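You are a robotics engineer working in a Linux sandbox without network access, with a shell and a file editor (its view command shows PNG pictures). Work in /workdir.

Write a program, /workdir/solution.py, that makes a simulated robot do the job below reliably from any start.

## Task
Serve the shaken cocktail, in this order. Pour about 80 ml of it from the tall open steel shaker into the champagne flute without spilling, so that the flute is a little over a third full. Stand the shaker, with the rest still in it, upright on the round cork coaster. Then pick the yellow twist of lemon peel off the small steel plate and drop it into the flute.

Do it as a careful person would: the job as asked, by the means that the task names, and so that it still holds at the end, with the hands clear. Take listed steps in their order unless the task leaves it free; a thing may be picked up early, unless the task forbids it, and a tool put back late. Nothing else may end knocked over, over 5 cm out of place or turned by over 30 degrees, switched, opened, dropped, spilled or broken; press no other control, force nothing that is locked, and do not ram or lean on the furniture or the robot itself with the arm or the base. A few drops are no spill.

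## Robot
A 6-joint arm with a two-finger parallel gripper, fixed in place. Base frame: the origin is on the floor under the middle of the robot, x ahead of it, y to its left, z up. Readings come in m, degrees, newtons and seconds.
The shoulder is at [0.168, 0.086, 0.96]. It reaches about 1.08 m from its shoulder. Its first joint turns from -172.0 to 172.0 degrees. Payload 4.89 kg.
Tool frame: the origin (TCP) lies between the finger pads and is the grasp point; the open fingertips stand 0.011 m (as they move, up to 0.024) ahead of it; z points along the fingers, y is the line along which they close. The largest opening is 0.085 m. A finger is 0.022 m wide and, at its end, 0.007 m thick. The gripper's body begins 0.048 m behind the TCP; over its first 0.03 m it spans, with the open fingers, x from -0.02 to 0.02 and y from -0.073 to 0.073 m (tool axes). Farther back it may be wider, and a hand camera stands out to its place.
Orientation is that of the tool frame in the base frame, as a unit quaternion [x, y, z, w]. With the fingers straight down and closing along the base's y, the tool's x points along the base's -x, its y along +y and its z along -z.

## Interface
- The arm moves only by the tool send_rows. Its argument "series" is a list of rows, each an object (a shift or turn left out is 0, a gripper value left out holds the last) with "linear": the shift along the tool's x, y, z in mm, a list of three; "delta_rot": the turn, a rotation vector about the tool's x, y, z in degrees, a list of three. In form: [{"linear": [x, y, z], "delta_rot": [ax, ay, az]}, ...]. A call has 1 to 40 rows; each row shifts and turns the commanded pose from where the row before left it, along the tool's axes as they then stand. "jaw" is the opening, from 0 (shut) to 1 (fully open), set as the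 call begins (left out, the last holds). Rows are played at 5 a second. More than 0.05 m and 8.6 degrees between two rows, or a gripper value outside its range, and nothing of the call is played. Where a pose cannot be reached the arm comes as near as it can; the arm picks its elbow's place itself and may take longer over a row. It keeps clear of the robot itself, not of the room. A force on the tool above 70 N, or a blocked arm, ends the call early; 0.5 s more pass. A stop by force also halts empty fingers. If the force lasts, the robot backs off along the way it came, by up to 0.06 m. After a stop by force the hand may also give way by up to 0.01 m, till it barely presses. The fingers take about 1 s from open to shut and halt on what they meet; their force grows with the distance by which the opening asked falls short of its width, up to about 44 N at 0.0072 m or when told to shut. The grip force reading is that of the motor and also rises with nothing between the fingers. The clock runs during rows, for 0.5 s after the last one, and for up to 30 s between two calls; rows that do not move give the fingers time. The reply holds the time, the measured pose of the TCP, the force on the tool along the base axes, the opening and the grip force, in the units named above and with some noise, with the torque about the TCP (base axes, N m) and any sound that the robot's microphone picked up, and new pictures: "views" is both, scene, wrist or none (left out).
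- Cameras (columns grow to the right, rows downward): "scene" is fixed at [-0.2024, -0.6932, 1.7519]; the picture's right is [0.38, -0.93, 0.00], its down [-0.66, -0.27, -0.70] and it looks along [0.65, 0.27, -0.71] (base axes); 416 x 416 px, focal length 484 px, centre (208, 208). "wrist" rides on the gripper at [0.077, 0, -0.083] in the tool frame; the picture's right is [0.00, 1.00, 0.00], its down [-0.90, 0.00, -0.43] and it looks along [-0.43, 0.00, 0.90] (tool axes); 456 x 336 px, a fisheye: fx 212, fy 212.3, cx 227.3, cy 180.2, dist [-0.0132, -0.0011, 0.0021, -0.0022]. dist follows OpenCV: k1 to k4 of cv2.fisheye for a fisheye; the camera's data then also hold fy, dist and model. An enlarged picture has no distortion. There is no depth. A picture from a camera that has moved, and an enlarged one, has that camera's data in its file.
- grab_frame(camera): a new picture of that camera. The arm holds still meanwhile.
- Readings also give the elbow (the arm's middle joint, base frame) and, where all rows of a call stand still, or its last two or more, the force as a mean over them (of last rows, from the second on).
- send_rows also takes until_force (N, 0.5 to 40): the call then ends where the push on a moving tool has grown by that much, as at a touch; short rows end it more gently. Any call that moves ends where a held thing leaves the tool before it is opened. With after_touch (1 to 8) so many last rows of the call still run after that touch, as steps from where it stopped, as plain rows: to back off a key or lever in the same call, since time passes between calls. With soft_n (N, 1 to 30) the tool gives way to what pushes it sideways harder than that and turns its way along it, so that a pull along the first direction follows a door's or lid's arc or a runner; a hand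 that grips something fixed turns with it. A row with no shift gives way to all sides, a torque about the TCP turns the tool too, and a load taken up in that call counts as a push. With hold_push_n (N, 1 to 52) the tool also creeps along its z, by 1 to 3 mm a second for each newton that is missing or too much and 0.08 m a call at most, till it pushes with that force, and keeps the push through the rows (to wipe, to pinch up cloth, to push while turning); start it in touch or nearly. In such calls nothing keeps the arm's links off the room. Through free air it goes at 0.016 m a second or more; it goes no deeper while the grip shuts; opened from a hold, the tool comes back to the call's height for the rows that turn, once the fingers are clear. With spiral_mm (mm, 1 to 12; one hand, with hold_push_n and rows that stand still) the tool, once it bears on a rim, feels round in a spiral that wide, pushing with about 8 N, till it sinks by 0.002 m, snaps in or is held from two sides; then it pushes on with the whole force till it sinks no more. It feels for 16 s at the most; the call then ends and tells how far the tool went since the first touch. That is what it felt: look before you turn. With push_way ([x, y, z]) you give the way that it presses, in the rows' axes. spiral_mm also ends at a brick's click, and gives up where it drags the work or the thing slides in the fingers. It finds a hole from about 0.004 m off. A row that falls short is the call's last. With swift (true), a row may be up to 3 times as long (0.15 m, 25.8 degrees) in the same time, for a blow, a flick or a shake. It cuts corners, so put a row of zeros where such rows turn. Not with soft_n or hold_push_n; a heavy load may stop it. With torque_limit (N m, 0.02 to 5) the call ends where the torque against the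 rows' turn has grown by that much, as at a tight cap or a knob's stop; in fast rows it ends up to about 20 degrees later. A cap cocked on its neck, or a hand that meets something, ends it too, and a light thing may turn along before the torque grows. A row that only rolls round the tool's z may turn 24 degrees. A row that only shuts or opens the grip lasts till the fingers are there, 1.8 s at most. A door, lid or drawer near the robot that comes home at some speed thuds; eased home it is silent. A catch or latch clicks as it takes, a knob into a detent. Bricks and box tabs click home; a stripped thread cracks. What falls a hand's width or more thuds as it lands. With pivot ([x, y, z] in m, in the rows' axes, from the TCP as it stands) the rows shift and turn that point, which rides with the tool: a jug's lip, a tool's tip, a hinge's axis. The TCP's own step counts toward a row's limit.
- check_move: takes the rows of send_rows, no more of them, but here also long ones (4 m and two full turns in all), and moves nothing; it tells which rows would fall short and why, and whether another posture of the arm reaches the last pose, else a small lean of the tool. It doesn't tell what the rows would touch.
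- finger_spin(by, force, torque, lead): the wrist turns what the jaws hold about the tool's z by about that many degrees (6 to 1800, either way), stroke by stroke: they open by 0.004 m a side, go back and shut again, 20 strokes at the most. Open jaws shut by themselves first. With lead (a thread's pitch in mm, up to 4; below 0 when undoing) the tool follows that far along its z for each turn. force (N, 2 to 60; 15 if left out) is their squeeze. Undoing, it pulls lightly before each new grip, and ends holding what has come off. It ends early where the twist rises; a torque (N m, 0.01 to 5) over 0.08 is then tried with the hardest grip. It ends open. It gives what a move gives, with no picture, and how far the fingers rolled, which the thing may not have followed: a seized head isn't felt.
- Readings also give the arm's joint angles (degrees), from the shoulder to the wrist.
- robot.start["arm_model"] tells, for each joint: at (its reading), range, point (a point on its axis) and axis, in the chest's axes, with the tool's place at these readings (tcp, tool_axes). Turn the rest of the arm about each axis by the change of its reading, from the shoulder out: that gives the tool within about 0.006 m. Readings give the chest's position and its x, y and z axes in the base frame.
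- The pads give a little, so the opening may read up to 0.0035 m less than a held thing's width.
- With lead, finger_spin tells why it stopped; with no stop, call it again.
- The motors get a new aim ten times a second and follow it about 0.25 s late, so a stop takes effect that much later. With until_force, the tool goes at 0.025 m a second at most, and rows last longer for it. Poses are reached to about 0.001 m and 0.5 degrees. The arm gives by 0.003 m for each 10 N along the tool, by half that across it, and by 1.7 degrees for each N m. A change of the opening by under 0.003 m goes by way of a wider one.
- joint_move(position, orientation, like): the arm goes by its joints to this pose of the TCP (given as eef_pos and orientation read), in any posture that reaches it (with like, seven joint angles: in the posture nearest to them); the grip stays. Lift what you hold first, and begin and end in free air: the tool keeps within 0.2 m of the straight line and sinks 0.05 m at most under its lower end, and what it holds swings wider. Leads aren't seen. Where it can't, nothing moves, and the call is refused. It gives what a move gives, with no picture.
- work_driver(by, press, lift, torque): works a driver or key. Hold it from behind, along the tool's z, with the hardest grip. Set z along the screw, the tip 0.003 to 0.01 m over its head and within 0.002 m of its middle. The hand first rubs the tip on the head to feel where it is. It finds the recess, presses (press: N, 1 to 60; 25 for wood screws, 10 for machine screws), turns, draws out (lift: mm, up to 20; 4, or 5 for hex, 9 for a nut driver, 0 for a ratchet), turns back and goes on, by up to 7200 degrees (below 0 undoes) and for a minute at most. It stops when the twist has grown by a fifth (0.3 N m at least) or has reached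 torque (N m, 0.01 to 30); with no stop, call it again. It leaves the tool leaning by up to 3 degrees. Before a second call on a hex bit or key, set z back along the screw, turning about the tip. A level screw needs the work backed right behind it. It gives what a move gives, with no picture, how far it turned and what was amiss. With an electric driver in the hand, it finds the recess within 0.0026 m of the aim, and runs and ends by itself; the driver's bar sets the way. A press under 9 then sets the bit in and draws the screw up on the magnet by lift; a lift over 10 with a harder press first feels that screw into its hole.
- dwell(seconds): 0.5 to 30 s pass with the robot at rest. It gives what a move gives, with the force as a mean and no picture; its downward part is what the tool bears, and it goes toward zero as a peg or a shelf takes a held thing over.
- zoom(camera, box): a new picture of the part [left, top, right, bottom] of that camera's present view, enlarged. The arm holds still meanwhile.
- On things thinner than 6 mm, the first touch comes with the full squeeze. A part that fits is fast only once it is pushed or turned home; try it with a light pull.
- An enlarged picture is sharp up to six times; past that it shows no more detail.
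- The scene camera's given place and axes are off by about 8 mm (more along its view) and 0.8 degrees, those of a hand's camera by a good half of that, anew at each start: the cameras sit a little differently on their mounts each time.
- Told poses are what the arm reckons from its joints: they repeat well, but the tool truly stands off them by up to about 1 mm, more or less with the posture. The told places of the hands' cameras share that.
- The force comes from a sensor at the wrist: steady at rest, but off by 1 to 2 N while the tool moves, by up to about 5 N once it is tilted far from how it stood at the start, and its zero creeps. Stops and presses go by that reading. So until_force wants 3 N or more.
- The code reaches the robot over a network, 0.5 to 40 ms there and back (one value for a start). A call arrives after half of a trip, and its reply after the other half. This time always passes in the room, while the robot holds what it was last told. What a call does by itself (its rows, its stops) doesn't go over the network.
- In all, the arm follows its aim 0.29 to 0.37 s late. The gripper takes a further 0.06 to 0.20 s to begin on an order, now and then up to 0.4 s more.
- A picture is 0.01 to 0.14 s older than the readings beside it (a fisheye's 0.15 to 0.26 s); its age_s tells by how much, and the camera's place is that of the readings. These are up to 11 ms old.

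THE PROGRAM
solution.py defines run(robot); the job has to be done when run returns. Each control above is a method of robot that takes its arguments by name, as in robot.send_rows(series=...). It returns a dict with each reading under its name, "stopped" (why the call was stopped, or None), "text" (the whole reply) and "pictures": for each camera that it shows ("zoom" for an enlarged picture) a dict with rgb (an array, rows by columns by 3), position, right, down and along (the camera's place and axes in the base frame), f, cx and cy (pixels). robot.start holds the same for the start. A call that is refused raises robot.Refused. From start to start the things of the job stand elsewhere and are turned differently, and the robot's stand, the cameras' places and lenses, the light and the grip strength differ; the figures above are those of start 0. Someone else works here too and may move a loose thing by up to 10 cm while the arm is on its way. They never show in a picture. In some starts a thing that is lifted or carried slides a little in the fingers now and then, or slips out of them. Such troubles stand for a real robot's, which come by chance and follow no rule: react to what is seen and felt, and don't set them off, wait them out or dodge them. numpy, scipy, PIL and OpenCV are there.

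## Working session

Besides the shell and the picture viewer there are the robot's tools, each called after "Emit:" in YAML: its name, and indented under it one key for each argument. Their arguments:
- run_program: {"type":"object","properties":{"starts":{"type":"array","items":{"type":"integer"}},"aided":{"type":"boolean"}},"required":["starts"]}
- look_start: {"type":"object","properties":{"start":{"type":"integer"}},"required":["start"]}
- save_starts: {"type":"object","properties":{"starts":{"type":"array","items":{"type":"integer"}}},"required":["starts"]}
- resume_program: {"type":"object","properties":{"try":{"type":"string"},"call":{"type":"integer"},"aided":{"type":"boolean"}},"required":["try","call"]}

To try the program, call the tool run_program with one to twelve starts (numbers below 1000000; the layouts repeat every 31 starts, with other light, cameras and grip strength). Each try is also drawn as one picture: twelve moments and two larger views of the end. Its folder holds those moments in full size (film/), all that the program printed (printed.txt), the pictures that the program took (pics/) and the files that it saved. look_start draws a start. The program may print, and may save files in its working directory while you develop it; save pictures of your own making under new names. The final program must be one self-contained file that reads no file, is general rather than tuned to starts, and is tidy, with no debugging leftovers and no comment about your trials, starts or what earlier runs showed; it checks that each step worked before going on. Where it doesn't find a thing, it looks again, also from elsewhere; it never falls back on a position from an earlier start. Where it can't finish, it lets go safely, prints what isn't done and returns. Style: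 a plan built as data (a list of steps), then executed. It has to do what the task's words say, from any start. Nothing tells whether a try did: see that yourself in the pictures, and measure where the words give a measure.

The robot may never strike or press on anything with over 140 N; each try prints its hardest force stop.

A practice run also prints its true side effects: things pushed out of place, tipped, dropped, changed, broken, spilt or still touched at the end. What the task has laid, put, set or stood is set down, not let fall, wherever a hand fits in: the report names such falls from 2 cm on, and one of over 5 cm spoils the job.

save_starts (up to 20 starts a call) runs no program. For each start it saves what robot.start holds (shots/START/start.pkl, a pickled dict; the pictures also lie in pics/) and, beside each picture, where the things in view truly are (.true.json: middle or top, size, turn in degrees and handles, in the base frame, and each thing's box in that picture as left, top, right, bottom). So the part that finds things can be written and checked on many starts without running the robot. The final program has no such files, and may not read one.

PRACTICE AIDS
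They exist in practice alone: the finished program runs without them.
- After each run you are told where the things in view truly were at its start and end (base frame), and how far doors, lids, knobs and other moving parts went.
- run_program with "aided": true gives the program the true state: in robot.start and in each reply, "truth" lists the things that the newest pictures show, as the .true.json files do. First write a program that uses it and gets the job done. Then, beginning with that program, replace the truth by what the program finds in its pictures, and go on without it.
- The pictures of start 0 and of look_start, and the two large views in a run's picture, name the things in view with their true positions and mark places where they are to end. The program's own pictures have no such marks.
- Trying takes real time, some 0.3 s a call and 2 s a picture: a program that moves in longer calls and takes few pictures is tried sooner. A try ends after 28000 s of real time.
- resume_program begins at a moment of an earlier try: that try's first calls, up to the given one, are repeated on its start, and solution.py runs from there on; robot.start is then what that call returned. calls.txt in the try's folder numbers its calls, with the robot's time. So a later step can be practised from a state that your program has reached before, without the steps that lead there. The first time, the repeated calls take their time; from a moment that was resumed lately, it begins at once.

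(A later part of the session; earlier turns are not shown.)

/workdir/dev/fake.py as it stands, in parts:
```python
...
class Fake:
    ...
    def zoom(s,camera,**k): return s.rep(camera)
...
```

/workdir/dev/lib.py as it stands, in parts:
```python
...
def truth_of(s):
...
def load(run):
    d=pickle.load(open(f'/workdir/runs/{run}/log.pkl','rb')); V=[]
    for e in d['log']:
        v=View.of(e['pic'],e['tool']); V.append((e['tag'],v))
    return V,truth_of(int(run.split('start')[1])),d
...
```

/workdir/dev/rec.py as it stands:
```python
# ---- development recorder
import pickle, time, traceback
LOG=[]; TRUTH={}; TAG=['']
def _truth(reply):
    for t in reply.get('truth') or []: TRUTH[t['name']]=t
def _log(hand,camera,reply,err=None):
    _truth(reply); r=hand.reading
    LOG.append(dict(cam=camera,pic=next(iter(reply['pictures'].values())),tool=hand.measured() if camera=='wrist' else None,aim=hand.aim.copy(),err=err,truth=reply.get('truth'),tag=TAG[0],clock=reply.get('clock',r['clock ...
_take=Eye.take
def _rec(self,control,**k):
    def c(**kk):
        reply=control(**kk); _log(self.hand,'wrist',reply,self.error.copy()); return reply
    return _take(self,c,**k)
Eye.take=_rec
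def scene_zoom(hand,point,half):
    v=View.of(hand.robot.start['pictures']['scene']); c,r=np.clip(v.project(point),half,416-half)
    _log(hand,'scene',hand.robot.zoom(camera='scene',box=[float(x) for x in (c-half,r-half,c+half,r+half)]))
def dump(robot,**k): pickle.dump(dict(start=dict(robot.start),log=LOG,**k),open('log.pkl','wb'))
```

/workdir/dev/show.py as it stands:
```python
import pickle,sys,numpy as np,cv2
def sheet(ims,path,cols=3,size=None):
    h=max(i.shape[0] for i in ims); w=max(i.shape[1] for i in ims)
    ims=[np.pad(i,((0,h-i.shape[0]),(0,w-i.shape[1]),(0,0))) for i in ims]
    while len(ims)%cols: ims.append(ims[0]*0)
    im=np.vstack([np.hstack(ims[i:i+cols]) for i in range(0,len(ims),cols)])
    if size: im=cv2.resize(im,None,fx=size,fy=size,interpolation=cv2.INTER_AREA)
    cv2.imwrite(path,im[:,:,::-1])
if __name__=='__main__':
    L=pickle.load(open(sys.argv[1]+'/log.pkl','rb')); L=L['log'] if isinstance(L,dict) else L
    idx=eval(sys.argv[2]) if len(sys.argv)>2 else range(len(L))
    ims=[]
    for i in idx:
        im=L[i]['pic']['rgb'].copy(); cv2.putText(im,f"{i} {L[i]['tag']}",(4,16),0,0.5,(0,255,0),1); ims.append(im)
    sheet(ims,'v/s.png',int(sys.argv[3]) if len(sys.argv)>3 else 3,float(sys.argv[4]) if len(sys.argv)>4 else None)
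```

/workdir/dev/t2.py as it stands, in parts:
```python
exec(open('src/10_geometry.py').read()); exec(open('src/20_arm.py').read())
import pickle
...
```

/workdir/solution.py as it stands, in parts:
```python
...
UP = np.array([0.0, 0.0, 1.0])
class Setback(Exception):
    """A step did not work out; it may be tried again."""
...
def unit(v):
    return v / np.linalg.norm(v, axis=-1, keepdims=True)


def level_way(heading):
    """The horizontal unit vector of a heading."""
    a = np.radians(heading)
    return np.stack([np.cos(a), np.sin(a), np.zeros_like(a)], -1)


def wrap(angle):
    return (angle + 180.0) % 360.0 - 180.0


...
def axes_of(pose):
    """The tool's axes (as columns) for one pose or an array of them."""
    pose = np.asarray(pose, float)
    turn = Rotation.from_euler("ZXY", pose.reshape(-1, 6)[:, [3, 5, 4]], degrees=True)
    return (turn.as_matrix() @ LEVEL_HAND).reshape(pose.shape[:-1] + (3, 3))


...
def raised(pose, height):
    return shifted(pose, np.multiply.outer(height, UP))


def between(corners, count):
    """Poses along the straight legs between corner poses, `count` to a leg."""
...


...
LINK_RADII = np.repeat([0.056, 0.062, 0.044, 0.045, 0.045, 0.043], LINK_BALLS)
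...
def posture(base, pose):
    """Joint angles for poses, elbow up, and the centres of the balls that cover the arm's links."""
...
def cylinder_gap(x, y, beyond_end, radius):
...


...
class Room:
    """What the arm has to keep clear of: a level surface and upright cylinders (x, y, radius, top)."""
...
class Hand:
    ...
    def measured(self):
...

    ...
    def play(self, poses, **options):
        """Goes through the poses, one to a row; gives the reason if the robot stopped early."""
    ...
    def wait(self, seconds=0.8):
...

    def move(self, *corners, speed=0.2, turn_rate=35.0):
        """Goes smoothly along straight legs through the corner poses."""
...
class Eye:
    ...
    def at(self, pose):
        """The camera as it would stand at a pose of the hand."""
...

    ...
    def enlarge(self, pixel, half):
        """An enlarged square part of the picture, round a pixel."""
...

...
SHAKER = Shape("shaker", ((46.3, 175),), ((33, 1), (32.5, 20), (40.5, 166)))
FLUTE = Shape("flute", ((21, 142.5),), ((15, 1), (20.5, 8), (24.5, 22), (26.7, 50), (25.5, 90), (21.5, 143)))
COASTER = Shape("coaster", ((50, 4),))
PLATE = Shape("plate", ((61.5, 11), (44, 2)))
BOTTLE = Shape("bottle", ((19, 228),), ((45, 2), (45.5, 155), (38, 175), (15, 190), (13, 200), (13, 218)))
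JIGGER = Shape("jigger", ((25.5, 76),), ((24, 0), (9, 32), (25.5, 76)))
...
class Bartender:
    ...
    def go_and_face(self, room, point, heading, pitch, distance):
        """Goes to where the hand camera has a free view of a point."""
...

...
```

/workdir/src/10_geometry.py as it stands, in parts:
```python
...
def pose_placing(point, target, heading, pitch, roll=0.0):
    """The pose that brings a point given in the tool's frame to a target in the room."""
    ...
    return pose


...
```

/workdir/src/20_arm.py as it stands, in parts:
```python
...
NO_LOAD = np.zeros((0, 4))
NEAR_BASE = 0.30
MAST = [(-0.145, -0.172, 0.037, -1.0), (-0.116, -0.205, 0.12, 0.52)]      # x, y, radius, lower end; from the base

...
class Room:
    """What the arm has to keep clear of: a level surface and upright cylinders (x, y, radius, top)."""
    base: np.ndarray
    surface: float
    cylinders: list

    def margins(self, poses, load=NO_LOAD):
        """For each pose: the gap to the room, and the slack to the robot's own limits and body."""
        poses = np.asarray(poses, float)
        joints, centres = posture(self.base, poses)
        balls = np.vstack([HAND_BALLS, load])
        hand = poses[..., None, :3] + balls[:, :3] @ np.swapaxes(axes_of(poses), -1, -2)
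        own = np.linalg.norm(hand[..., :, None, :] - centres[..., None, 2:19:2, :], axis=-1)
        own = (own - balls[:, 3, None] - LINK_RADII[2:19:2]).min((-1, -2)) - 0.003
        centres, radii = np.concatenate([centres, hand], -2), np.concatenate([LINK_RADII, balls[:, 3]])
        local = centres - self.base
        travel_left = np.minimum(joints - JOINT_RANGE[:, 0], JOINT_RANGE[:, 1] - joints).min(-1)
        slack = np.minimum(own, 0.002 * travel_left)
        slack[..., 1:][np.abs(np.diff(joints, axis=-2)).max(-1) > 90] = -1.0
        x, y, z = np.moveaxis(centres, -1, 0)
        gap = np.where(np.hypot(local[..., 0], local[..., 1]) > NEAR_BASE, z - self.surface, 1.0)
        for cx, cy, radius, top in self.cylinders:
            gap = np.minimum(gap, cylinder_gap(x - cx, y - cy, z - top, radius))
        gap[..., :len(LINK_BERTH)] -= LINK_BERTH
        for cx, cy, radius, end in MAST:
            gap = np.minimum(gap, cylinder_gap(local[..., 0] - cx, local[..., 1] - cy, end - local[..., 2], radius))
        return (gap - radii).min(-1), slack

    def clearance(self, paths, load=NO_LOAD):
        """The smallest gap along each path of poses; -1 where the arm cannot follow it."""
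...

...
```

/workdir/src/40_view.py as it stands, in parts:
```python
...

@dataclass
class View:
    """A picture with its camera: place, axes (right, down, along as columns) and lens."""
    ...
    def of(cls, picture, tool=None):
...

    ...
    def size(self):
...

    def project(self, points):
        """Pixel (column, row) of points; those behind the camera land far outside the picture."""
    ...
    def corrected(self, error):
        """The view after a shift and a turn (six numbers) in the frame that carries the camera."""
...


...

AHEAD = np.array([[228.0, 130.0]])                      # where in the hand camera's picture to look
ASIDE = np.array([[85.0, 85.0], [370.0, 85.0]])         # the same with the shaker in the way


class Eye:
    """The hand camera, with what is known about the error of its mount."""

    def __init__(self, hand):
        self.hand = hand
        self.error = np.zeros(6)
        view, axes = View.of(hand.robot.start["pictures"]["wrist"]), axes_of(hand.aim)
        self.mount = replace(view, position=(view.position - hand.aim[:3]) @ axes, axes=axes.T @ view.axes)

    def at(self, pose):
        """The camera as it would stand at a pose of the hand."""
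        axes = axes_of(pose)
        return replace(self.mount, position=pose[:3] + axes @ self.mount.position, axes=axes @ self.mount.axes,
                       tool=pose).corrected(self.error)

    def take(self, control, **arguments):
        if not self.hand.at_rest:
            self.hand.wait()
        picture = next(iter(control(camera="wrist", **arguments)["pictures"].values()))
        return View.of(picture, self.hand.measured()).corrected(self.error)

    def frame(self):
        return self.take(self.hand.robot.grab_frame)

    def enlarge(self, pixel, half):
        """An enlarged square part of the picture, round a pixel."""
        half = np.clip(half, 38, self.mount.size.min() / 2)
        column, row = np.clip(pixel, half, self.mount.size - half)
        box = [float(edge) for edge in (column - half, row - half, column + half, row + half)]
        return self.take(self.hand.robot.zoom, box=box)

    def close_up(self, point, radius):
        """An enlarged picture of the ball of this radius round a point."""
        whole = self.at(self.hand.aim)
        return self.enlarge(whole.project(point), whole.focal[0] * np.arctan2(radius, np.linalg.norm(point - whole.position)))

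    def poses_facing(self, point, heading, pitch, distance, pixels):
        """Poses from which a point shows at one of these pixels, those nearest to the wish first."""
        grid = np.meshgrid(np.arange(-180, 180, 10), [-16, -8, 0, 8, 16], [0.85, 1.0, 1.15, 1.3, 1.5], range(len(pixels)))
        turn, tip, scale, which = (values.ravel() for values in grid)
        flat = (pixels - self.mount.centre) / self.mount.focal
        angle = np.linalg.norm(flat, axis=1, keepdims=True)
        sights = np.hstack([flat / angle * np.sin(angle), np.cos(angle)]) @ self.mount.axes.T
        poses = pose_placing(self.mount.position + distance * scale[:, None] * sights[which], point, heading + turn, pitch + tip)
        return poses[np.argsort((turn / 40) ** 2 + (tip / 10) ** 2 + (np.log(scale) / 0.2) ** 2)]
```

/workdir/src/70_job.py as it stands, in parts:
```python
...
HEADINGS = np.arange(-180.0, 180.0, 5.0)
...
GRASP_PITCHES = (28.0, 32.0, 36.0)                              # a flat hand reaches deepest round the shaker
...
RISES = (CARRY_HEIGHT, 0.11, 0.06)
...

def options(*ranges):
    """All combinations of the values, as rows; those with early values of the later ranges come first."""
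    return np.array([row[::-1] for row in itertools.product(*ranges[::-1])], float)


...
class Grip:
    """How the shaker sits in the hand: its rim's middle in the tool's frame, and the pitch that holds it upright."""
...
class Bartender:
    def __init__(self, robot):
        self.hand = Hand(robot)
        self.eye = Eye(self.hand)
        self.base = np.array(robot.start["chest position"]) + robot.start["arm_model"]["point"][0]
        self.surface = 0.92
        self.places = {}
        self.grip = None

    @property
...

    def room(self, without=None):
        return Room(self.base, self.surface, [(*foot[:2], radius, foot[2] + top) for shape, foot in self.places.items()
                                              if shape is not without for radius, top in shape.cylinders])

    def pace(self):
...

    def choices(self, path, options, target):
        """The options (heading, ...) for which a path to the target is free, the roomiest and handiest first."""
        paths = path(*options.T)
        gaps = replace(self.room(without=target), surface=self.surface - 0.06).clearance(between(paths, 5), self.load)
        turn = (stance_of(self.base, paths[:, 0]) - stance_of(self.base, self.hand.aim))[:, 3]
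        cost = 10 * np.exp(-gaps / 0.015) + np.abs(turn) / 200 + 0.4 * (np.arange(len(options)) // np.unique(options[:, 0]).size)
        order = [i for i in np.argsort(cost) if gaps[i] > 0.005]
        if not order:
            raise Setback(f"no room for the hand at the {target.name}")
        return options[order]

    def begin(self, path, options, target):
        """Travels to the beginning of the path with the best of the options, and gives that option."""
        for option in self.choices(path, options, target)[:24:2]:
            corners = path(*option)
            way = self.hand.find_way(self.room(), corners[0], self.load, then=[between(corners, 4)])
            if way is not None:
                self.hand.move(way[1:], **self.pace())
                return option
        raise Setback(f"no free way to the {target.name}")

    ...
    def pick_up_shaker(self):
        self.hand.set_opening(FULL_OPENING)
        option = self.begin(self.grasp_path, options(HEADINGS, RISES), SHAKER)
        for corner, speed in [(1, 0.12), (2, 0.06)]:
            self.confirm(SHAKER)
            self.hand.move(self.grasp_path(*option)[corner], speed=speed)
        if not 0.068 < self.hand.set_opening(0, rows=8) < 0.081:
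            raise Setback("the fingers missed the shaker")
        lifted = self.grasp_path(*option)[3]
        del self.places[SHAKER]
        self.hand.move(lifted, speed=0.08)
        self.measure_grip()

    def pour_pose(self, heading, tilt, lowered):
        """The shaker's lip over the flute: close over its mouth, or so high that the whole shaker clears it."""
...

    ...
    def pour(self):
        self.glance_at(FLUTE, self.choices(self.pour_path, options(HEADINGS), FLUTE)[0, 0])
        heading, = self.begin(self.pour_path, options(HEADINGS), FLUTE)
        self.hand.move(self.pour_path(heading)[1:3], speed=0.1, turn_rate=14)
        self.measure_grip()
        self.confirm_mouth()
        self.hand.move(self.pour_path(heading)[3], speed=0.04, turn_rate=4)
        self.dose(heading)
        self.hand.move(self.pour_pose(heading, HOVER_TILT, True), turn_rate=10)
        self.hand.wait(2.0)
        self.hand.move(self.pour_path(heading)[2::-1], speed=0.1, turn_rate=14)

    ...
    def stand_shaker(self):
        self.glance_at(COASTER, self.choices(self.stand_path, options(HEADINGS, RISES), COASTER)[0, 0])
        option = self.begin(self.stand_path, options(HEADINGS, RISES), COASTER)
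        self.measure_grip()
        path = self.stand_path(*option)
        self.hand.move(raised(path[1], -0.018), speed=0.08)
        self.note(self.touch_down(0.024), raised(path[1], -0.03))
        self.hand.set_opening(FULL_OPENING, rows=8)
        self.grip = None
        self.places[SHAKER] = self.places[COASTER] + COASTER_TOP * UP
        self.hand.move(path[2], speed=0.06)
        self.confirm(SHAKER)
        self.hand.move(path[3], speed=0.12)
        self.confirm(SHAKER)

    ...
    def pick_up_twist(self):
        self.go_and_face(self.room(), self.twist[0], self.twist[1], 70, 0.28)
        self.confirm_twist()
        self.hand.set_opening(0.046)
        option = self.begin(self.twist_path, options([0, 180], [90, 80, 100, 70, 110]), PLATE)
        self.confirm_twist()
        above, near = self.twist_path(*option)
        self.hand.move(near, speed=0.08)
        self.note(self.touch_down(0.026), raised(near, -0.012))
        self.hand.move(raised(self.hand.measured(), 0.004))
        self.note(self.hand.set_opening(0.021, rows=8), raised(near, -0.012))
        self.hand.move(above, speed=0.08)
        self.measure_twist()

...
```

View /workdir/v/s.png

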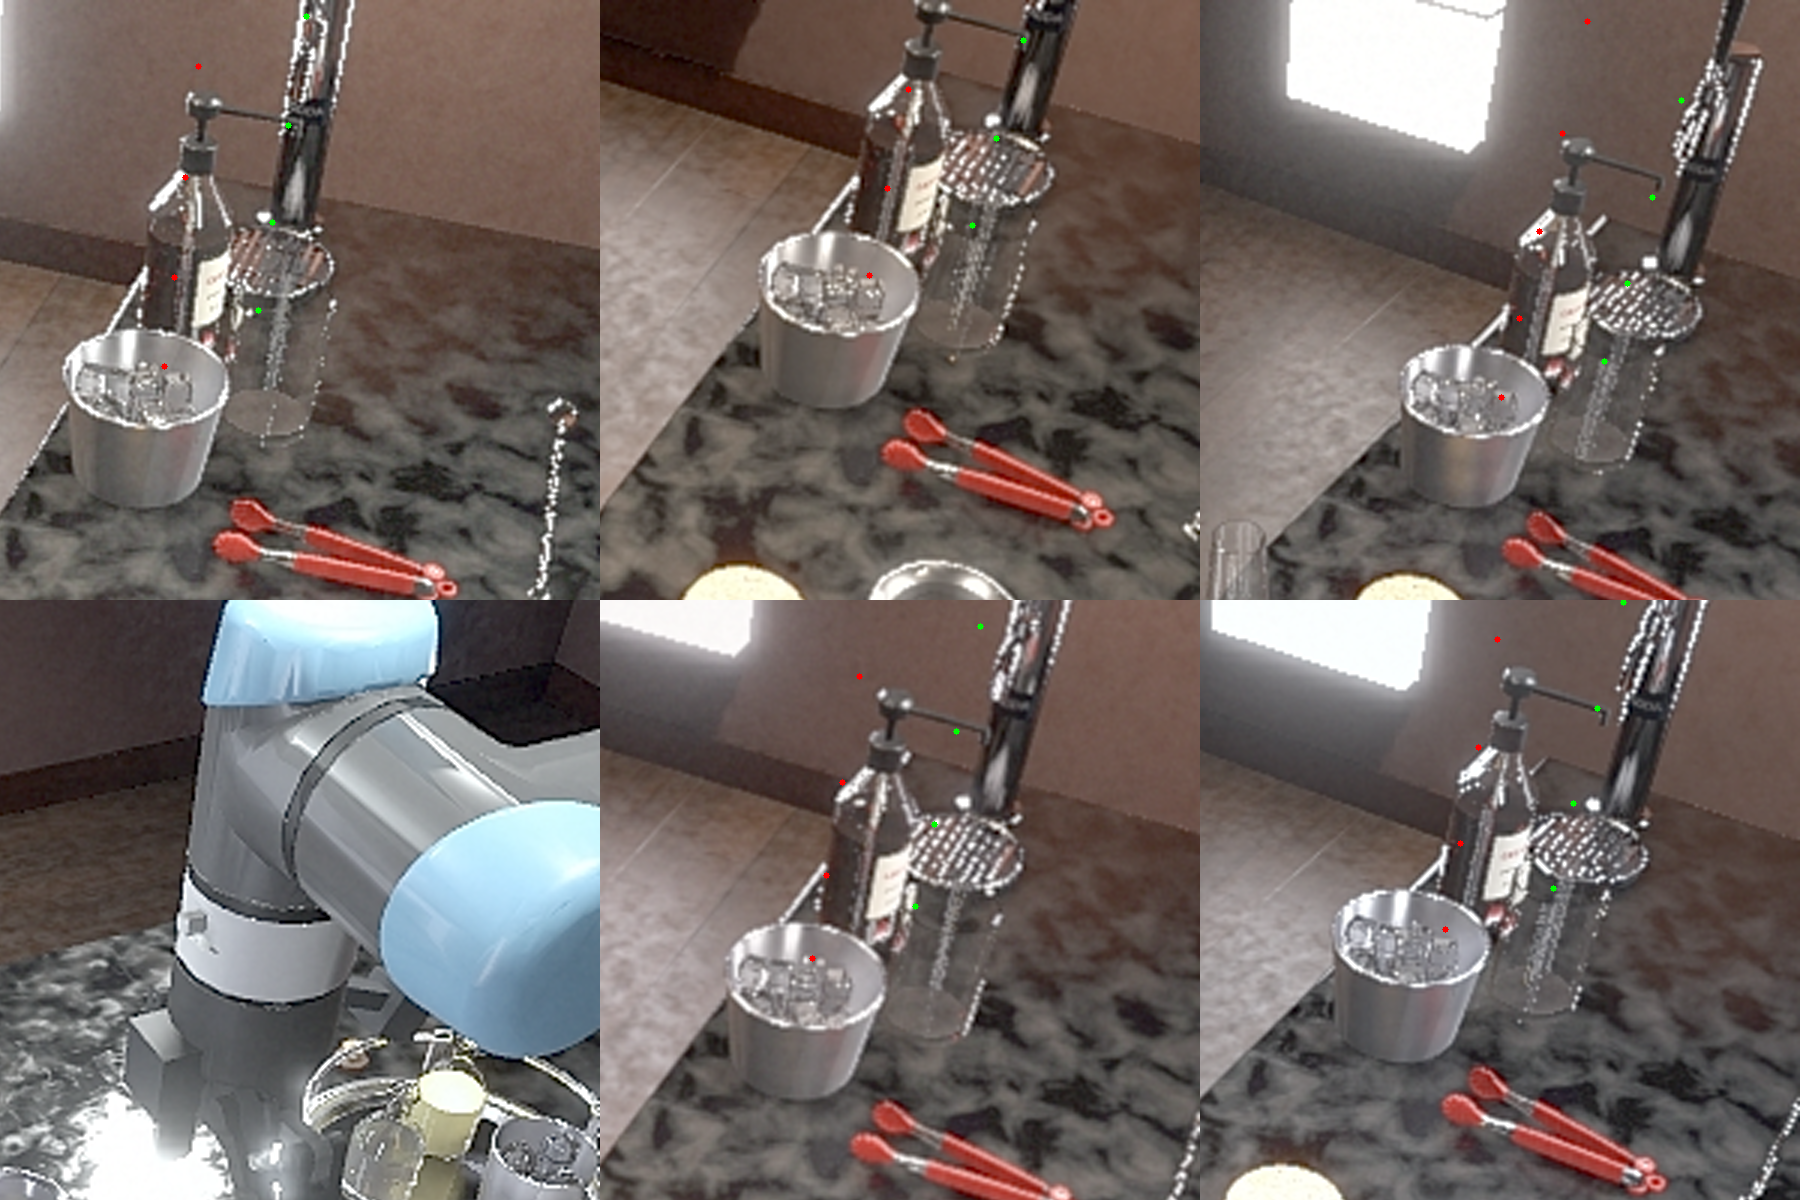

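```bash
cd /workdir && cat > dev/e9.py <<'EOF'
def run(robot):
    b=Bartender(robot); _truth(robot.start); rng=np.random.default_rng(int(abs(robot.start['eef_pos'][0])*1e4)+int(robot.start['pictures']['scene']['f']*100))
    try:
        tw=TRUTH['lemon twist']; Rz=Rotation.from_euler('z',tw['yaw'],degrees=True).as_matrix()[:2,:2]
        f=lambda x,y: np.append(np.array(tw['centre'][:2])+Rz@(np.array([x,y])-[0.568,-0.659]),0.92)
        ctr=np.mean([f(.174,-.428),f(.381,-.495),f(.57,-.66)]+[[*TRUTH[n]['centre'][:2],0.92] for n in ('cocktail shaker','coaster')],0)+[*rng.normal(0,0.02,2),0.06]
        TAG[0]='scene'
        for c in (104,312):
            for r in (104,312): _log(b.hand,'scene',robot.zoom(camera='scene',box=[c-104.,r-104.,c+104.,r+104.]))
        rho=np.degrees(np.arctan2(*(ctr-b.base)[1::-1])); high=Room(b.base,0.92+0.27,[])
        for n,(dh,pitch) in enumerate([(-100,45),(180,62),(100,45)]):
            TAG[0]=f'survey{n}'
            b.go_and_face(high,ctr+0.04*level_way(rho),rho+dh,pitch,0.55)
            for px in [(c,r) for r in (76,192) for c in (170,286)]: b.eye.enlarge(np.array(px),58)
            print(np.round([wrap(b.hand.aim[3]-rho),b.hand.aim[4],np.linalg.norm(b.eye.at(b.hand.aim).position-ctr)*100]).astype(int),end='')
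    except Exception: traceback.print_exc()
    finally: dump(robot)
EOF
cat src/[1-7]*.py dev/rec.py dev/e9.py > solution.py; time python3 dev/fake.py "range(31)" | tr '\n' ' '
```

```text
 start 0 [-70  45  54][-70  62  47][70 61 47]T 14  start 1 [-70  45  54][-90  62  47][ 0 53 62]T 18  start 2 [-70  45  54][-90  62  47][-10  53  70]T 18  start 3 [-70  45  54][-80  62  47][-20  53  54]T 10  start 4 [-70  45  54][-70  62  47][ 0 45 45]T 17  start 5 [-70  45  54][-90  62  47][ 0 53 62]T 19  start 6 [-70  45  54][-90  62  47][-20  45  53]T 10  start 7 [-80  45  55][-100   62   47][70 45 54]T 14  start 8 [-70  45  54][90 62 47][90 61 47]T 15  start 9 [-70  45  54][-90  62  47][ 0 53 62]T 19  start 10 [-70  45  54][-80  62  47][-20  45  53]T 10  start 11 [-70  45  54][-80  62  47][70 45 54]T 15  start 12 [-70  45  54][-90  62  47][-20  45  61]T 10  start 13 [-70  45  54][-80  62  47][-20  45  53]T 9  start 14 [-70  45  54][-80  62  47][-20  45  53]T 10  start 15 [-70  45  54][-80  62  47][-20  45  53]T 10  start 16 [-70  45  54][-90  62  47][ 0 53 70]T 18  start 17 [-70  53  55][-90  62  47][-20  53  45]T 12  start 18 [-70  45  54][-80  62  47][-20  45  53]T 10  start 19 [-70  45  54][-90  62  47][-20  53  45]T 10  start 20 [-80  45  55][-100   70   47][90 53 47]T 13  start 21 [-70  45  54][-90  62  47][-20  45  61]T 10  start 22 [-70  45  54][-90  62  47][-20  45  45]T 10  start 23 [-80  45  55][-90  62  47][90 53 47]T 13  start 24 [-70  45  54][-90  62  47][-30  45  53]T 10  start 25 [-80  45  55][-100   70   47][-30  45  61]T 10  start 26 [-70  45  54][-90  62  47][90 53 47]T 13  start 27 [-80  45  55][-110   70   47][-20  53  62]T 11  start 28 [-70  45  54][-80  62  47][-20  45  45]T 10  start 29 [-70  45  54][-80  62  47][-20  53  54]T 9  start 30 [-70  45  54][-80  62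  47][-20  45  45]T 10 
real	0m33.302s
user	0m27.910s
sys	0m3.963s
```

```bash
cd /workdir && sed -i 's/0.92+0.27/0.92+0.22/; s/\[(-100,45),(180,62),(100,45)\]/[(-90,48),(0,55),(90,48)]/; s/ctr+0.04\*level_way(rho),rho+dh,pitch,0.55/ctr+0.02*level_way(rho),rho+dh,pitch,0.52/' dev/e9.py && cat src/[1-7]*.py dev/rec.py dev/e9.py > solution.py; time python3 dev/fake.py "range(31)" | tr '\n' ' '
```

```text
 start 0 [-70  48  52][-20  55  51][80 48 44]T 16  start 1 [-80  48  52][-20  55  51][90 48 44]T 16  start 2 [-80  48  52][ 0 55 59][ 0 56 67]T 16  start 3 [-80  48  52][-30  55  51][90 56 44]T 17  start 4 [-70  48  52][-20  55  51][80 56 44]T 16  start 5 [-80  48  52][-30  55  51][90 56 44]T 16  start 6 [-80  48  52][-30  55  51][-20  48  51]T 8  start 7 [-80  48  52][ 0 55 51][80 48 52]T 19  start 8 [-80  48  52][ 0 55 59][ 0 56 67]T 17  start 9 [-80  48  52][ 0 55 59][ 0 56 67]T 16  start 10 [-70  48  52][-20  55  51][80 56 44]T 17  start 11 [-80  48  52][ 0 55 51][70 48 52]T 18  start 12 [-80  48  52][-30  55  51][-20  48  51]T 9  start 13 [-70  48  52][-30  55  51][-20  40  59]T 9  start 14 [-70  48  52][-20  55  51][ 0 48 59]T 19  start 15 [-70  48  52][-30  55  51][ 0 48 59]T 19  start 16 [-80  48  52][-20  55  51][90 48 44]T 17  start 17 [-90  48  44][ 0 55 59][ 0 56 67]T 21  start 18 [-70  48  52][-20  55  51][80 48 44]T 16  start 19 [-80  48  52][ 0 55 59][ 0 56 67]T 16  start 20 [-80  48  52][-20  55  51][100  56  44]T 16  start 21 [-80  48  52][-30  55  51][-20  48  51]T 8  start 22 [-80  48  52][-30  55  51][ 0 56 67]T 19  start 23 [-80  48  52][-20  55  51][100  64  44]T 16  start 24 [-80  48  52][ 0 55 59][-20  48  59]T 27  start 25 [-80  48  52][-10  55  59][-20  48  51]T 26  start 26 [-80  48  52][ 0 55 59][-20  48  51]T 27  start 27 [-90  48  52][-10  55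  51][ 0 56 43]T 16  start 28 [-80  48  52][-30  55  51][90 48 44]T 15  start 29 [-80  48  52][-30  55  51][90 56 44]T 16  start 30 [-80  48  52][-30  55  51][-10  48  59]T 20 
real	0m41.740s
user	0m32.806s
sys	0m4.367s
```

```bash
cd /workdir && cat > dev/t6.py <<'EOF'
exec(open('/workdir/dev/lib.py').read())
class R: pass
for s in [0,6,13,21,24]:
    r=R(); r.start=pickle.load(open(f'/workdir/shots/{s}/start.pkl','rb')); b=Bartender(r); T=truth_of(s)
    ctr=np.append(np.mean([T[n] for n in ['shaker','coaster','plate','bottle','jigger']],0),0.98); rho=np.degrees(np.arctan2(*(ctr-b.base)[1::-1])); high=Room(b.base,0.92+0.22,[])
    print('start',s,'dist',np.linalg.norm((ctr-b.base)[:2]).round(2))
    flat=(AHEAD-b.eye.mount.centre)/b.eye.mount.focal; a=np.linalg.norm(flat); sight=np.append(flat[0]/a*np.sin(a),np.cos(a))@b.eye.mount.axes.T
    for pitch in [35,45,55,65,75,85]:
        row=''
        for dist in [0.42,0.5,0.58]:
            H=np.arange(-180,180,10.); P=pose_placing(b.eye.mount.position+dist*sight,ctr,rho+H,pitch); g,sl=high.margins(P[:,None])
            row+=''.join('#' if (a>0.025 and c>0) else ('g' if c>0 else '.') for a,c in zip(g[:,0],sl[:,0]))+' | '
        print(pitch,row)
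EOF
python3 dev/t6.py
```

```text
start 0 dist 0.62
35 .........gggggggg.ggggggggg......... | ..........#######.g.gggggg.......... | ...........######gg..ggggg.......... | 
45 .........########.##ggggggg#........ | ..........#######.gggggggg.......... | ...........######.ggggggg........... | 
55 .........########.##gggggg##........ | ..........#######.gggggggg.......... | ............#####.ggggggg........... | 
65 .........########.ggggggggg#........ | ..........#######.gggggggg.......... | ............#####.gggggg............ | 
75 ........########..gggggggg###....... | ...........#####..gggggggg.......... | ..................ggg............... | 
85 ...#############..################.. | .................................... | .................................... | 
start 6 dist 0.55
35 ........ggggggggggg..ggggggg........ | ..........######g.g...ggggg......... | ...........#####ggg...gggg.......... | 
45 ........#########gggggggggggg....... | .........########gg.ggggggg......... | ...........######gg..ggggg.......... | 
55 ........#########.#gggggggggg....... | .........#######g.ggggggggg......... | ...........#####gggggggggg.......... | 
65 .......########g..ggggggggggg#...... | .........######gg.ggggggggg......... | ...........####gg.ggggggg........... | 
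75 ....#########ggg..ggggggggggggg#.... | .........####ggg..gggggggggg........ | .............ggg..gggggg............ | 
85 gggggggggggggggg..gggggggggggggggggg | ......#ggggggggg..ggggggggggggg..... | .................................... | 
start 13 dist 0.56
35 .........gggggggggg.gggggggg........ | ..........######ggg..gggggg......... | ...........#####g.g...gggg.......... | 
45 ........#########ggggggggggg........ | ..........#######gg.ggggggg......... | ...........######gg..ggggg.......... | 
55 ........#########.#gggggggggg....... | .........#######g.ggggggggg......... | ...........#####ggggggggg........... | 
65 .......#########g.ggggggggggg#...... | .........######gg.ggggggggg......... | ............####g.ggggggg........... | 
75 .....#########gg..gggggggggggg##.... | .........####ggg..gggggggggg........ | .............ggg..ggggg............. | 
85 #######ggggggggg..gggggggggggggggggg | ........#ggggggg..ggggggggggg....... | .................................... | 
start 21 dist 0.59
35 .........ggggggggggggggggggg........ | ..........######ggg..gggggg......... | ...........#####g.g...gggg.......... | 
45 .........########.gg#ggggggg........ | ..........#######gggggggggg......... | ...........######gg.gggggg.......... | 
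55 ........#########.#ggggggggg........ | ..........######g.ggggggggg......... | ...........#####g.ggggggg........... | 
65 ........########g.gggggggggg#....... | ..........######g.ggggggggg......... | ............####g.ggggggg........... | 
75 ......#########g..ggggggggggg#...... | ..........####gg..ggggggggg......... | ..............gg..gggg.............. | 
85 #############ggg..gggggggggggg###### | ............###g..ggggggg........... | .................................... | 
start 24 dist 0.52
35 ........ggggggggggg..gggggggg....... | .........#######g.g...ggggg......... | ...........#####ggg...gggg.......... | 
45 ........########ggggggggggggg....... | .........#######ggg..gggggg......... | ...........######gg..ggggg.......... | 
55 .......###########ggggggggggg#...... | .........#######g#gggggggggg........ | ...........#####g##ggggggg.......... | 
65 ......##########..gggggggggggg#..... | .........#######..gggggggggg........ | ...........#####g.ggggggg........... | 
75 .##############g..ggggggggggggg##### | ........#######g..ggggggggggg....... | ............###g..gggggg............ | 
85 gg#####ggggggggg..gggggggggggggggggg | gg###ggggggggggg..gggggggggggggggggg | .................................... | 
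```

```bash
cd /workdir && python3 - <<'EOF'
p='src/20_arm.py'; s=open(p).read()
s=s.replace('''NEAR_BASE = 0.30
''','''NEAR_BASE, FAR_FROM_BASE = 0.30, 0.47
CLUTTER = ((0.12, 0.16, 0.27, 0.36), (-0.06, 0.11, 0.14, 0.34))           # height allowed for, by distance from known places
''')
s=s.replace('''    """What the arm has to keep clear of: a level surface and upright cylinders (x, y, radius, top)."""
    base: np.ndarray
    surface: float
    cylinders: list
''','''    """What the arm keeps clear of: the counter, upright cylinders (x, y, radius, top) and what may stand round about."""
    base: np.ndarray
    surface: float
    cylinders: list
    known_places: list
    lowest: float = 0.0                           # over the surface, anywhere
''')
s=s.replace('''        gap = np.where(np.hypot(local[..., 0], local[..., 1]) > NEAR_BASE, z - self.surface, 1.0)
''','''        reach = np.hypot(local[..., 0], local[..., 1])
        floor = np.where(reach > NEAR_BASE, self.lowest, -1.0)
        if self.known_places:
            away = np.min([np.hypot(x - place[0], y - place[1]) for place in self.known_places], 0)
            floor = np.maximum(floor, np.where(reach > FAR_FROM_BASE, np.interp(away + radii / 2, *CLUTTER), -1.0))
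        gap = z - self.surface - floor
''')
open(p,'w').write(s)

p='src/40_view.py'; s=open(p).read()
i=s.index('AHEAD = np.array')
s=s[:i]+'''AHEAD = np.array([[228.0, 130.0]])                      # where in the hand camera's picture to look
ASIDE = np.array([[85.0, 85.0], [370.0, 85.0]])         # the same with the shaker in the way


class Camera:
    """The scene camera or the hand camera, with what is known about the error of its mount."""

    def __init__(self, hand, name):
        self.hand, self.name = hand, name
        self.rides = name == "wrist"
        self.mount = View.of(hand.robot.start["pictures"][name])
        self.error = np.zeros(6)
        if self.rides:
            axes = axes_of(hand.aim)
            self.mount = replace(self.mount, position=(self.mount.position - hand.aim[:3]) @ axes, axes=axes.T @ self.mount.axes)

    def at(self, pose):
        """The camera as it would stand at a pose of the hand."""
        view, axes = self.mount, axes_of(pose)
        if self.rides:
            view = replace(view, position=pose[:3] + axes @ view.position, axes=axes @ view.axes, tool=pose)
        return view.corrected(self.error)

    def take(self, control, **arguments):
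        if self.rides and not self.hand.at_rest:
            self.hand.wait()
        picture = next(iter(control(camera=self.name, **arguments)["pictures"].values()))
        return View.of(picture, self.hand.measured() if self.rides else None).corrected(self.error)

    def frame(self):
        return self.take(self.hand.robot.grab_frame)

    def enlarge(self, pixel, half):
        """An enlarged square part of the picture, round a pixel."""
        half = np.clip(half, self.mount.size.max() / 12, self.mount.size.min() / 2)
        column, row = np.clip(pixel, half, self.mount.size - half)
        box = [float(edge) for edge in (column - half, row - half, column + half, row + half)]
        return self.take(self.hand.robot.zoom, box=box)

    def panorama(self, pixel, half):
        """The same in four quarters, for twice the detail."""
        middle = np.clip(pixel, half, self.mount.size - half)
        return [self.enlarge(middle + half / 2 * np.array(way), half / 2) for way in itertools.product((-1, 1), repeat=2)]

    def box_round(self, point, radius):
        """Middle and half width of the part of the picture that shows a ball."""
        whole = self.at(self.hand.aim)
        return whole.project(point), whole.focal[0] * np.arctan2(radius, np.linalg.norm(point - whole.position))

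    def close_up(self, point, radius):
        return self.enlarge(*self.box_round(point, radius))

'''+s[s.index('    def poses_facing'):]
open(p,'w').write(s)

p='src/70_job.py'; s=open(p).read()
s=s.replace('''        self.eye = Eye(self.hand)
''','''        self.eye, self.scene = Camera(self.hand, "wrist"), Camera(self.hand, "scene")
''')
s=s.replace('''        self.places = {}
''','''        self.places = {}
        self.known_places = []
''')
s=s.replace('''    def room(self, without=None):
        return Room(self.base, self.surface, [(*foot[:2], radius, foot[2] + top) for shape, foot in self.places.items()
                                              if shape is not without for radius, top in shape.cylinders])
''','''    def room(self, without=None, lowest=0.0):
        cylinders = [(*foot[:2], radius, foot[2] + top) for shape, foot in self.places.items()
                     if shape is not without for radius, top in shape.cylinders]
        return Room(self.base, self.surface, cylinders, self.known_places, lowest)
''')
s=s.replace("replace(self.room(without=target), surface=self.surface - 0.06).clearance","self.room(without=target, lowest=-0.06).clearance")
s=s.replace("+ 0.4 * (np.arange(len(options)) // np.unique(options[:, 0]).size)","+ 0.5 * rank")
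s=s.replace('''        paths = path(*options.T)
''','''        options = np.array(list(itertools.product(*ranges)), float)
        rank = np.indices([len(values) for values in ranges])[1:].sum(0).ravel()
        paths = path(*options.T)
''')
s=s.replace('''def choices(self, path, options, target):
        """The options (heading, ...) for which a path to the target is free, the roomiest and handiest first."""''','''def choices(self, path, ranges, target):
        """The options for which a path to the target is free, the roomiest and handiest first.

        An option is a heading and one value of each further range, whose early values are preferred.
        """''')
s=s.replace("def begin(self, path, options, target)","def begin(self, path, ranges, target)").replace("self.choices(path, options, target)[:24:2]","self.choices(path, ranges, target)[:24:2]")
s=s.replace("self.begin(self.grasp_path, options(HEADINGS, RISES), SHAKER)","self.begin(self.grasp_path, (HEADINGS, RISES, GRASP_PITCHES), SHAKER)")
s=s.replace("options(HEADINGS, RISES)","(HEADINGS, RISES)").replace("options(HEADINGS)","(HEADINGS,)").replace("options([0, 180], [90, 80, 100, 70, 110])","((0, 180), (90, 80, 100, 70, 110))")
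i=s.index('def options('); j=s.index('@dataclass\nclass Grip'); s=s[:i]+s[j:]
s=s.replace('''            raise Setback("the fingers missed the shaker")
''','''            raise Setback("the fingers missed the shaker")
        self.measure_grip()
''')
s=s.replace('''        self.hand.move(raised(path[1], -0.018), speed=0.08)
''','''        self.hand.move(path[1], speed=0.08)
        self.watch(COASTER)
        self.hand.move(raised(path[1], -0.018), speed=0.08)
''')
open(p,'w').write(s)

p='dev/rec.py'; s=open(p).read()
s=s.replace("_take=Eye.take","_take=Camera.take").replace("Eye.take=_rec","Camera.take=_rec").replace("_log(self.hand,'wrist',reply","_log(self.hand,self.name,reply")
i=s.index('def scene_zoom'); j=s.index('def dump'); s=s[:i]+s[j:]
open(p,'w').write(s)
EOF
cat > dev/e6.py <<'EOF'
NAMES={SHAKER:'cocktail shaker',FLUTE:'champagne flute',COASTER:'coaster'}
VERBOSE=__name__=='__main__'
class Aided(Bartender):
    def true(self,sh): return np.array([*TRUTH[NAMES[sh]]['centre'][:2],0.92])
    def begin(self,path,opts,target):
        o=super().begin(path,opts,target); g=self.room(without=target,lowest=-0.06).clearance(between(path(*o),5),self.load)
        if target is SHAKER: self.pitch=o[2]
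        if VERBOSE or g<0.015: print(target.name[:3],o[1:].round(2).tolist(),round(g*1e3),end='|')
        return o
    def note(self,x,pose): pass
    def survey(self):
        _truth(self.hand.robot.start)
        tw=TRUTH['lemon twist']; Rz=Rotation.from_euler('z',tw['yaw'],degrees=True).as_matrix()[:2,:2]
        f=lambda x,y: np.append(np.array(tw['centre'][:2])+Rz@(np.array([x,y])-[0.568,-0.659]),0.92)
        P={sh:self.true(sh) for sh in NAMES}; P.update({BOTTLE:f(.174,-.428),JIGGER:f(.381,-.495),PLATE:f(.57,-.66)})
        self.statics=[(*f(x,y)[:2],r,0.92+h) for x,y,r,h in [(.81,-.45,.07,.11),(-.162,-.598,.154,.125),(.97,-.44,.06,.3),(.922,-.54,.05,.15),(-.06,-.428,.045,.08),(-.46,-.5,.11,.36)]]
        self.twist=(np.array(tw['centre']),tw['yaw'])
        TAG[0]='scene'; self.scene.panorama(np.array([208,208]),208)
        ctr=np.mean([P[s] for s in (SHAKER,COASTER,PLATE,BOTTLE,JIGGER)],0)+0.06*UP+[*self.hand.random.normal(0,0.015,2),0]
        rho=np.degrees(np.arctan2(*(ctr-self.base)[1::-1]))
        for n,(dh,pitch) in enumerate([(-90,45),(-20,52),(80,48)]):
            TAG[0]=f'survey{n}'
            if n==2: self.places={s:P[s] for s in (BOTTLE,SHAKER)}
            self.go_and_face(self.room(lowest=0.22 if n<2 else 0.14),ctr+0.02*level_way(rho),rho+dh,pitch,0.5)
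            self.eye.panorama(np.array([228,130]),120)
            if VERBOSE: print(np.round([wrap(self.hand.aim[3]-rho),self.hand.aim[4],np.linalg.norm(self.eye.at(self.hand.aim).position-ctr)*100]).astype(int),end='')
        self.places=P; self.known_places=[p.copy() for p in P.values()]
        TAG[0]='verify'; self.eye.close_up(P[FLUTE]+0.07*UP,0.09)
    def confirm(self,sh):
        self.eye.close_up(self.places[sh]+sh.height/2*UP,max(sh.height/2,sh.radius)+0.03); self.check(sh)
    def check(self,sh):
        p=self.true(sh); d=np.linalg.norm(p[:2]-self.places[sh][:2])
        if d>0.004: print(TAG[0],'MOVED',sh.name,round(d,3),self.hand.reading['clock'],end='|')
        self.places[sh][:2]=p[:2]
        if d>0.02: raise Setback('moved')
    def watch(self,sh):
        self.scene.close_up(self.places[sh],0.17); self.check(sh)
    def confirm_mouth(self):
        self.eye.enlarge(np.array([228,50]),50); self.check(FLUTE)
    def measure_grip(self):
        self.eye.frame(); t=TRUTH['cocktail shaker']; p=self.hand.measured(); A=axes_of(p)
        c=(np.array(t['centre'])-p[:3])@A; up=p[4]-t['tilt'] if p[4]>50 else self.grip.upright if self.grip else self.pitch
        g=Grip(np.zeros(3),up); g.rim=c*[1,0,1]+0.088*g.axis
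        if self.grip is not None and np.linalg.norm(g.rim-self.grip.rim)>0.002: print(TAG[0],'slid',((g.rim-self.grip.rim)*1e3).round().astype(int),round(up,1),t['tilt'],end='|')
        self.grip=g
    def dose(self,heading):
        for tilt in [77,79.5,81.3,82.3]:
            TAG[0]=f'pour{tilt}'
            self.hand.move(self.pour_pose(heading,tilt,True),turn_rate=2); self.hand.wait(3)
            self.eye.enlarge(np.array([228,50]),50); self.scene.close_up(self.places[FLUTE]+0.07*UP,0.1)
        self.eye.frame()
    def confirm_twist(self):
        self.eye.close_up(self.twist[0],0.07); t=TRUTH['lemon twist']; d=np.linalg.norm(np.array(t['centre'])-self.twist[0])
        self.twist=(np.array(t['centre']),t['yaw'])
        if d>0.004: print(TAG[0],'MOVED twist',round(d,3),end='|')
        if d>0.02: raise Setback('moved')
    def measure_twist(self):
        p=self.hand.measured(); A=axes_of(p); self.eye.close_up(p[:3]+0.02*A[:,2],0.035)
        self.twist_in_hand=np.array([0,0,0.020])
    def final(self):
        self.scene.close_up(self.places[FLUTE]+0.07*UP,0.1)
def run(robot):
    try:
        b=Aided(robot); worst=[1]; play=b.hand.play
        def watched(poses,**k):
            worst[0]=min(worst[0],Room(b.base,0.5,b.statics,[]).margins(np.array(poses),b.load)[0].min()); return play(poses,**k)
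        b.hand.play=watched
        for name in ['survey','pick_up_shaker','pour','stand_shaker','pick_up_twist','drop_twist','final']:
            for k in range(3):
                TAG[0]=name
                try: getattr(b,name)(); break
                except Setback as e:
                    print('SETBACK',name,str(e)[:150],b.hand.reading['clock'],end='|')
                    if str(e)!='moved': b.scene.close_up(b.hand.aim[:3],0.2); b.eye.frame(); return
        if VERBOSE or worst[0]<0.015: print('statics',round(worst[0]*1e3),end=' ')
    except Exception: traceback.print_exc()
    finally: dump(robot)
EOF
cat src/[1-7]*.py dev/rec.py dev/e6.py > solution.py; (python3 dev/fake.py "range(0,16)" > /tmp/a.txt & python3 dev/fake.py "range(16,31)" > /tmp/b.txt; wait); cat /tmp/a.txt /tmp/b.txt
```

```text
start 0 [-80  45  50][-20  52  49][80 56 42]sha [0.16, 36.0] 53|flu [] 80|coa [0.16] 64|pla [90.0] 43|flu [] 67|statics 32 T 144

start 1 [-80  45  50][-20  52  49][90 48 43]sha [0.11, 36.0] 16|flu [] 59|coa [0.16] 72|pla [90.0] 59|flu [] 27|statics 16 T 132

start 2 [-80  45  50][-20  52  49][90 56 43]sha [0.16, 36.0] 40|flu [] 56|coa [0.16] 36|pla [90.0] 54|flu [] 23|statics 21 T 149

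start 3 [-80  45  50][-20  52  49][90 48 43]sha [0.16, 32.0] 62|flu [] 13|coa [0.16] 51|pla [90.0] 60|flu [] 13|statics -14 T 152

start 4 [-70  45  50][-20  52  49][80 56 42]sha [0.16, 28.0] 65|flu [] 75|coa [0.16] 49|pla [90.0] 47|flu [] 30|statics 4 T 152

start 5 [-80  45  50][-20  52  49][90 48 43]sha [0.16, 36.0] 58|flu [] 90|coa [0.16] 51|pla [90.0] 67|flu [] 64|statics 41 T 147

start 6 [-80  45  50][-30  52  49][ 0 48 42]sha [0.11, 32.0] 32|flu [] 80|coa [0.16] 76|pla [90.0] 74|flu [] 31|statics 38 T 149

start 7 [-90  45  50][-20  52  49][80 48 50]sha [0.16, 32.0] 44|flu [] 61|coa [0.16] 54|pla [90.0] 36|flu [] 57|statics 68 T 150

start 8 [-80  45  50][-30  52  49][100  56  43]sha [0.16, 32.0] 44|flu [] 66|coa [0.16] 51|pla [90.0] 57|flu [] 49|statics -34 T 147

start 9 [-80  45  50][-20  52  49][100  64  43]sha [0.16, 32.0] 44|flu [] 88|coa [0.16] 40|pla [80.0] 31|flu [] 72|statics 24 T 145

start 10 [-80  45  50][-20  52  49][80 56 42]sha [0.16, 36.0] 25|flu [] 71|coa [0.16] 61|pla [90.0] 56|flu [] 7|statics -39 T 147

start 11 [-80  45  50][-20  52  49][70 48 50]sha [0.16, 32.0] 63|flu [] 89|coa [0.16] 76|pla [90.0] 75|flu [] 63|statics 64 T 146

start 12 [-80  45  50][-30  52  49][10 40 41]sha [0.16, 32.0] 38|flu [] 52|coa [0.16] 76|pla [90.0] 75|flu [] 31|statics 13 T 158

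start 13 [-80  45  50][-30  52  49][100  64  43]sha [0.16, 36.0] 52|flu [] 71|coa [0.16] 64|pla [90.0] 75|flu [] 23|statics -28 T 149

start 14 [-70  45  50][-20  52  49][80 48 42]sha [0.16, 32.0] 52|flu [] 63|coa [0.16] 51|pla [90.0] 52|flu [] 27|statics 28 T 152

start 15 [-80  45  50][-30  52  49][90 64 43]sha [0.16, 32.0] 38|flu [] 56|coa [0.16] 47|pla [90.0] 27|flu [] 44|statics -40 T 145

start 16 [-80  45  50][-20  52  49][80 48 42]sha [0.16, 36.0] 45|flu [] 59|coa [0.16] 52|pla [90.0] 22|flu [] 64|statics -25 T 132

start 17 [-80  45  50][-20  52  49][100  64  43]sha [0.06, 36.0] 17|flu [] 68|coa [0.16] 46|pla [90.0] 47|flu [] 47|statics -12 T 146

start 18 [-70  45  50][-20  52  49][80 48 42]sha [0.16, 32.0] 50|flu [] 83|coa [0.16] 51|pla [90.0] 56|SETBACK drop_twist no room for the hand at the flute 131.2|T 131

start 19 [-90  45  50][-30  52  49][100  48  43]sha [0.16, 36.0] 39|flu [] 56|coa [0.16] 64|pla [90.0] 75|flu [] 45|statics -2 T 150

start 20 [-80  45  50][-20  52  49][100  56  43]sha [0.16, 28.0] 46|flu [] 72|coa [0.16] 76|pla [90.0] 61|flu [] 45|statics -45 T 143

start 21 [-80  45  50][-30  52  49][90 64 43]sha [0.16, 36.0] 19|flu [] 72|coa [0.16] 62|pla [90.0] 33|flu [] 29|statics 23 T 143

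start 22 [-80  45  50][-20  52  49][90 48 43]sha [0.16, 36.0] 39|flu [] 98|coa [0.16] 64|pla [90.0] 59|flu [] 55|statics -35 T 145

start 23 [-80  45  50][-20  52  49][90 48 43]sha [0.16, 36.0] 34|flu [] 61|coa [0.16] 64|pla [90.0] 43|flu [] 37|statics -21 T 145

start 24 [-90  45  50][-20  52  49][100  48  43]sha [0.11, 28.0] 40|flu [] 76|coa [0.16] 76|pla [90.0] 75|flu [] 57|statics -35 T 145

start 25 [-80  45  50][-30  52  49][ 0 48 42]sha [0.16, 32.0] 49|flu [] 71|coa [0.16] 76|pla [90.0] 75|flu [] 10|statics 27 T 155

start 26 [-80  45  50][-20  52  49][100  56  43]sha [0.16, 32.0] 44|flu [] 73|coa [0.16] 51|pla [90.0] 75|flu [] 76|statics -14 T 145

start 27 [-90  45  50][-30  52  49][110  64  43]sha [0.11, 36.0] 32|flu [] 44|coa [0.16] 64|pla [90.0] 75|flu [] 10|statics 34 T 149

start 28 [-80  45  50][-20  52  49][90 56 43]sha [0.16, 32.0] 37|flu [] 83|coa [0.16] 51|pla [90.0] 75|flu [] 66|statics 31 T 150

start 29 [-80  45  50][-20  52  49][80 56 42]sha [0.16, 32.0] 51|flu [] 66|coa [0.16] 51|pla [90.0] 51|flu [] 37|statics 31 T 145

start 30 [-80  45  50][-30  52  49][10 40 41]sha [0.16, 36.0] 57|flu [] 59|coa [0.16] 64|pla [90.0] 39|flu [] 34|statics -30 T 149
```

```bash
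cd /workdir && python3 - <<'EOF'
p='dev/e6.py'; s=open(p).read()
s=s.replace('''            worst[0]=min(worst[0],Room(b.base,0.5,b.statics,[]).margins(np.array(poses),b.load)[0].min()); return play(poses,**k)''','''            if VERBOSE:
                J,C=posture(b.base,np.array(poses))
                for n,(x,y,r,t) in zip(['pail','tray','pump','mixer','lid','bucket'],b.statics):
                    g=cylinder_gap(C[...,0]-x,C[...,1]-y,C[...,2]-t,r)-LINK_RADII; i=np.unravel_index(g.argmin(),g.shape)
                    if g.min()<worst[0]: worst[:]=[g.min(),n,TAG[0],i[1],np.linalg.norm((C[i]-b.base)[:2]).round(2),(C[i][2]-0.92).round(2)]
            return play(poses,**k)''').replace("print('statics',round(worst[0]*1e3),end=' ')","print('statics',round(worst[0]*1e3),*worst[1:],end=' ')")
open(p,'w').write(s)
EOF
cat src/[1-7]*.py dev/rec.py dev/e6.py > solution.py; (python3 dev/fake.py "[3,4,8,10,13,15,16,17]" > /tmp/a.txt & python3 dev/fake.py "[19,20,22,23,24,26,30,12]" > /tmp/b.txt; wait); cat /tmp/a.txt /tmp/b.txt | grep -o "start [0-9]*\|statics.*" | paste - -; python3 - <<'EOF'
exec(open('/workdir/dev/lib.py').read())
P=[]
for s in range(31):
    T=truth_of(s); e=unit(T['pail']-T['plate']); a=np.arctan2(e[1],e[0])-np.arctan2(.21,.24); R=np.array([[np.cos(a),np.sin(a)],[-np.sin(a),np.cos(a)]])
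    P.append([R@(p-T['twist'])+[.568,-.659] for p in (np.array([.06,0]),T['shaker'],T['flute'],T['coaster'])])
P=np.array(P); print('base,shaker,flute,coaster'); print(P.min(0).round(2).tolist()); print(P.max(0).round(2).tolist())
EOF
```

```text
start 3	statics 181 pail stand_shaker 32 0.56 0.15 T 152
start 4	statics 192 pail stand_shaker 32 0.71 0.15 T 152
start 8	statics 159 pail pour 32 0.64 0.29 T 147
start 10	statics 93 pail stand_shaker 32 0.68 0.16 T 147
start 13	statics 127 pail stand_shaker 31 0.57 0.18 T 149
start 15	statics 197 pail pick_up_shaker 27 0.64 0.29 T 145
start 16	statics 162 tray pick_up_shaker 19 0.58 0.33 T 132
start 17	statics 106 pail stand_shaker 29 0.65 0.22 T 146
start 19	statics 62 pail stand_shaker 31 0.62 0.18 T 150
start 20	statics 172 tray drop_twist 19 0.64 0.33 T 143
start 22	statics 127 pail stand_shaker 30 0.62 0.2 T 145
start 23	statics 103 pail stand_shaker 30 0.67 0.2 T 145
start 24	statics 170 pail stand_shaker 32 0.49 0.15 T 145
start 26	statics 161 pail stand_shaker 32 0.54 0.15 T 145
start 30	statics 97 pail stand_shaker 30 0.63 0.2 T 149
start 12	statics 207 pail pick_up_twist 32 0.78 0.11 T 158
base,shaker,flute,coaster
[[0.06, -0.09], [0.12, -0.7], [0.22, -0.76], [0.45, -0.52]]
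[[0.16, 0.05], [0.44, -0.4], [0.55, -0.4], [0.6, -0.4]]
```

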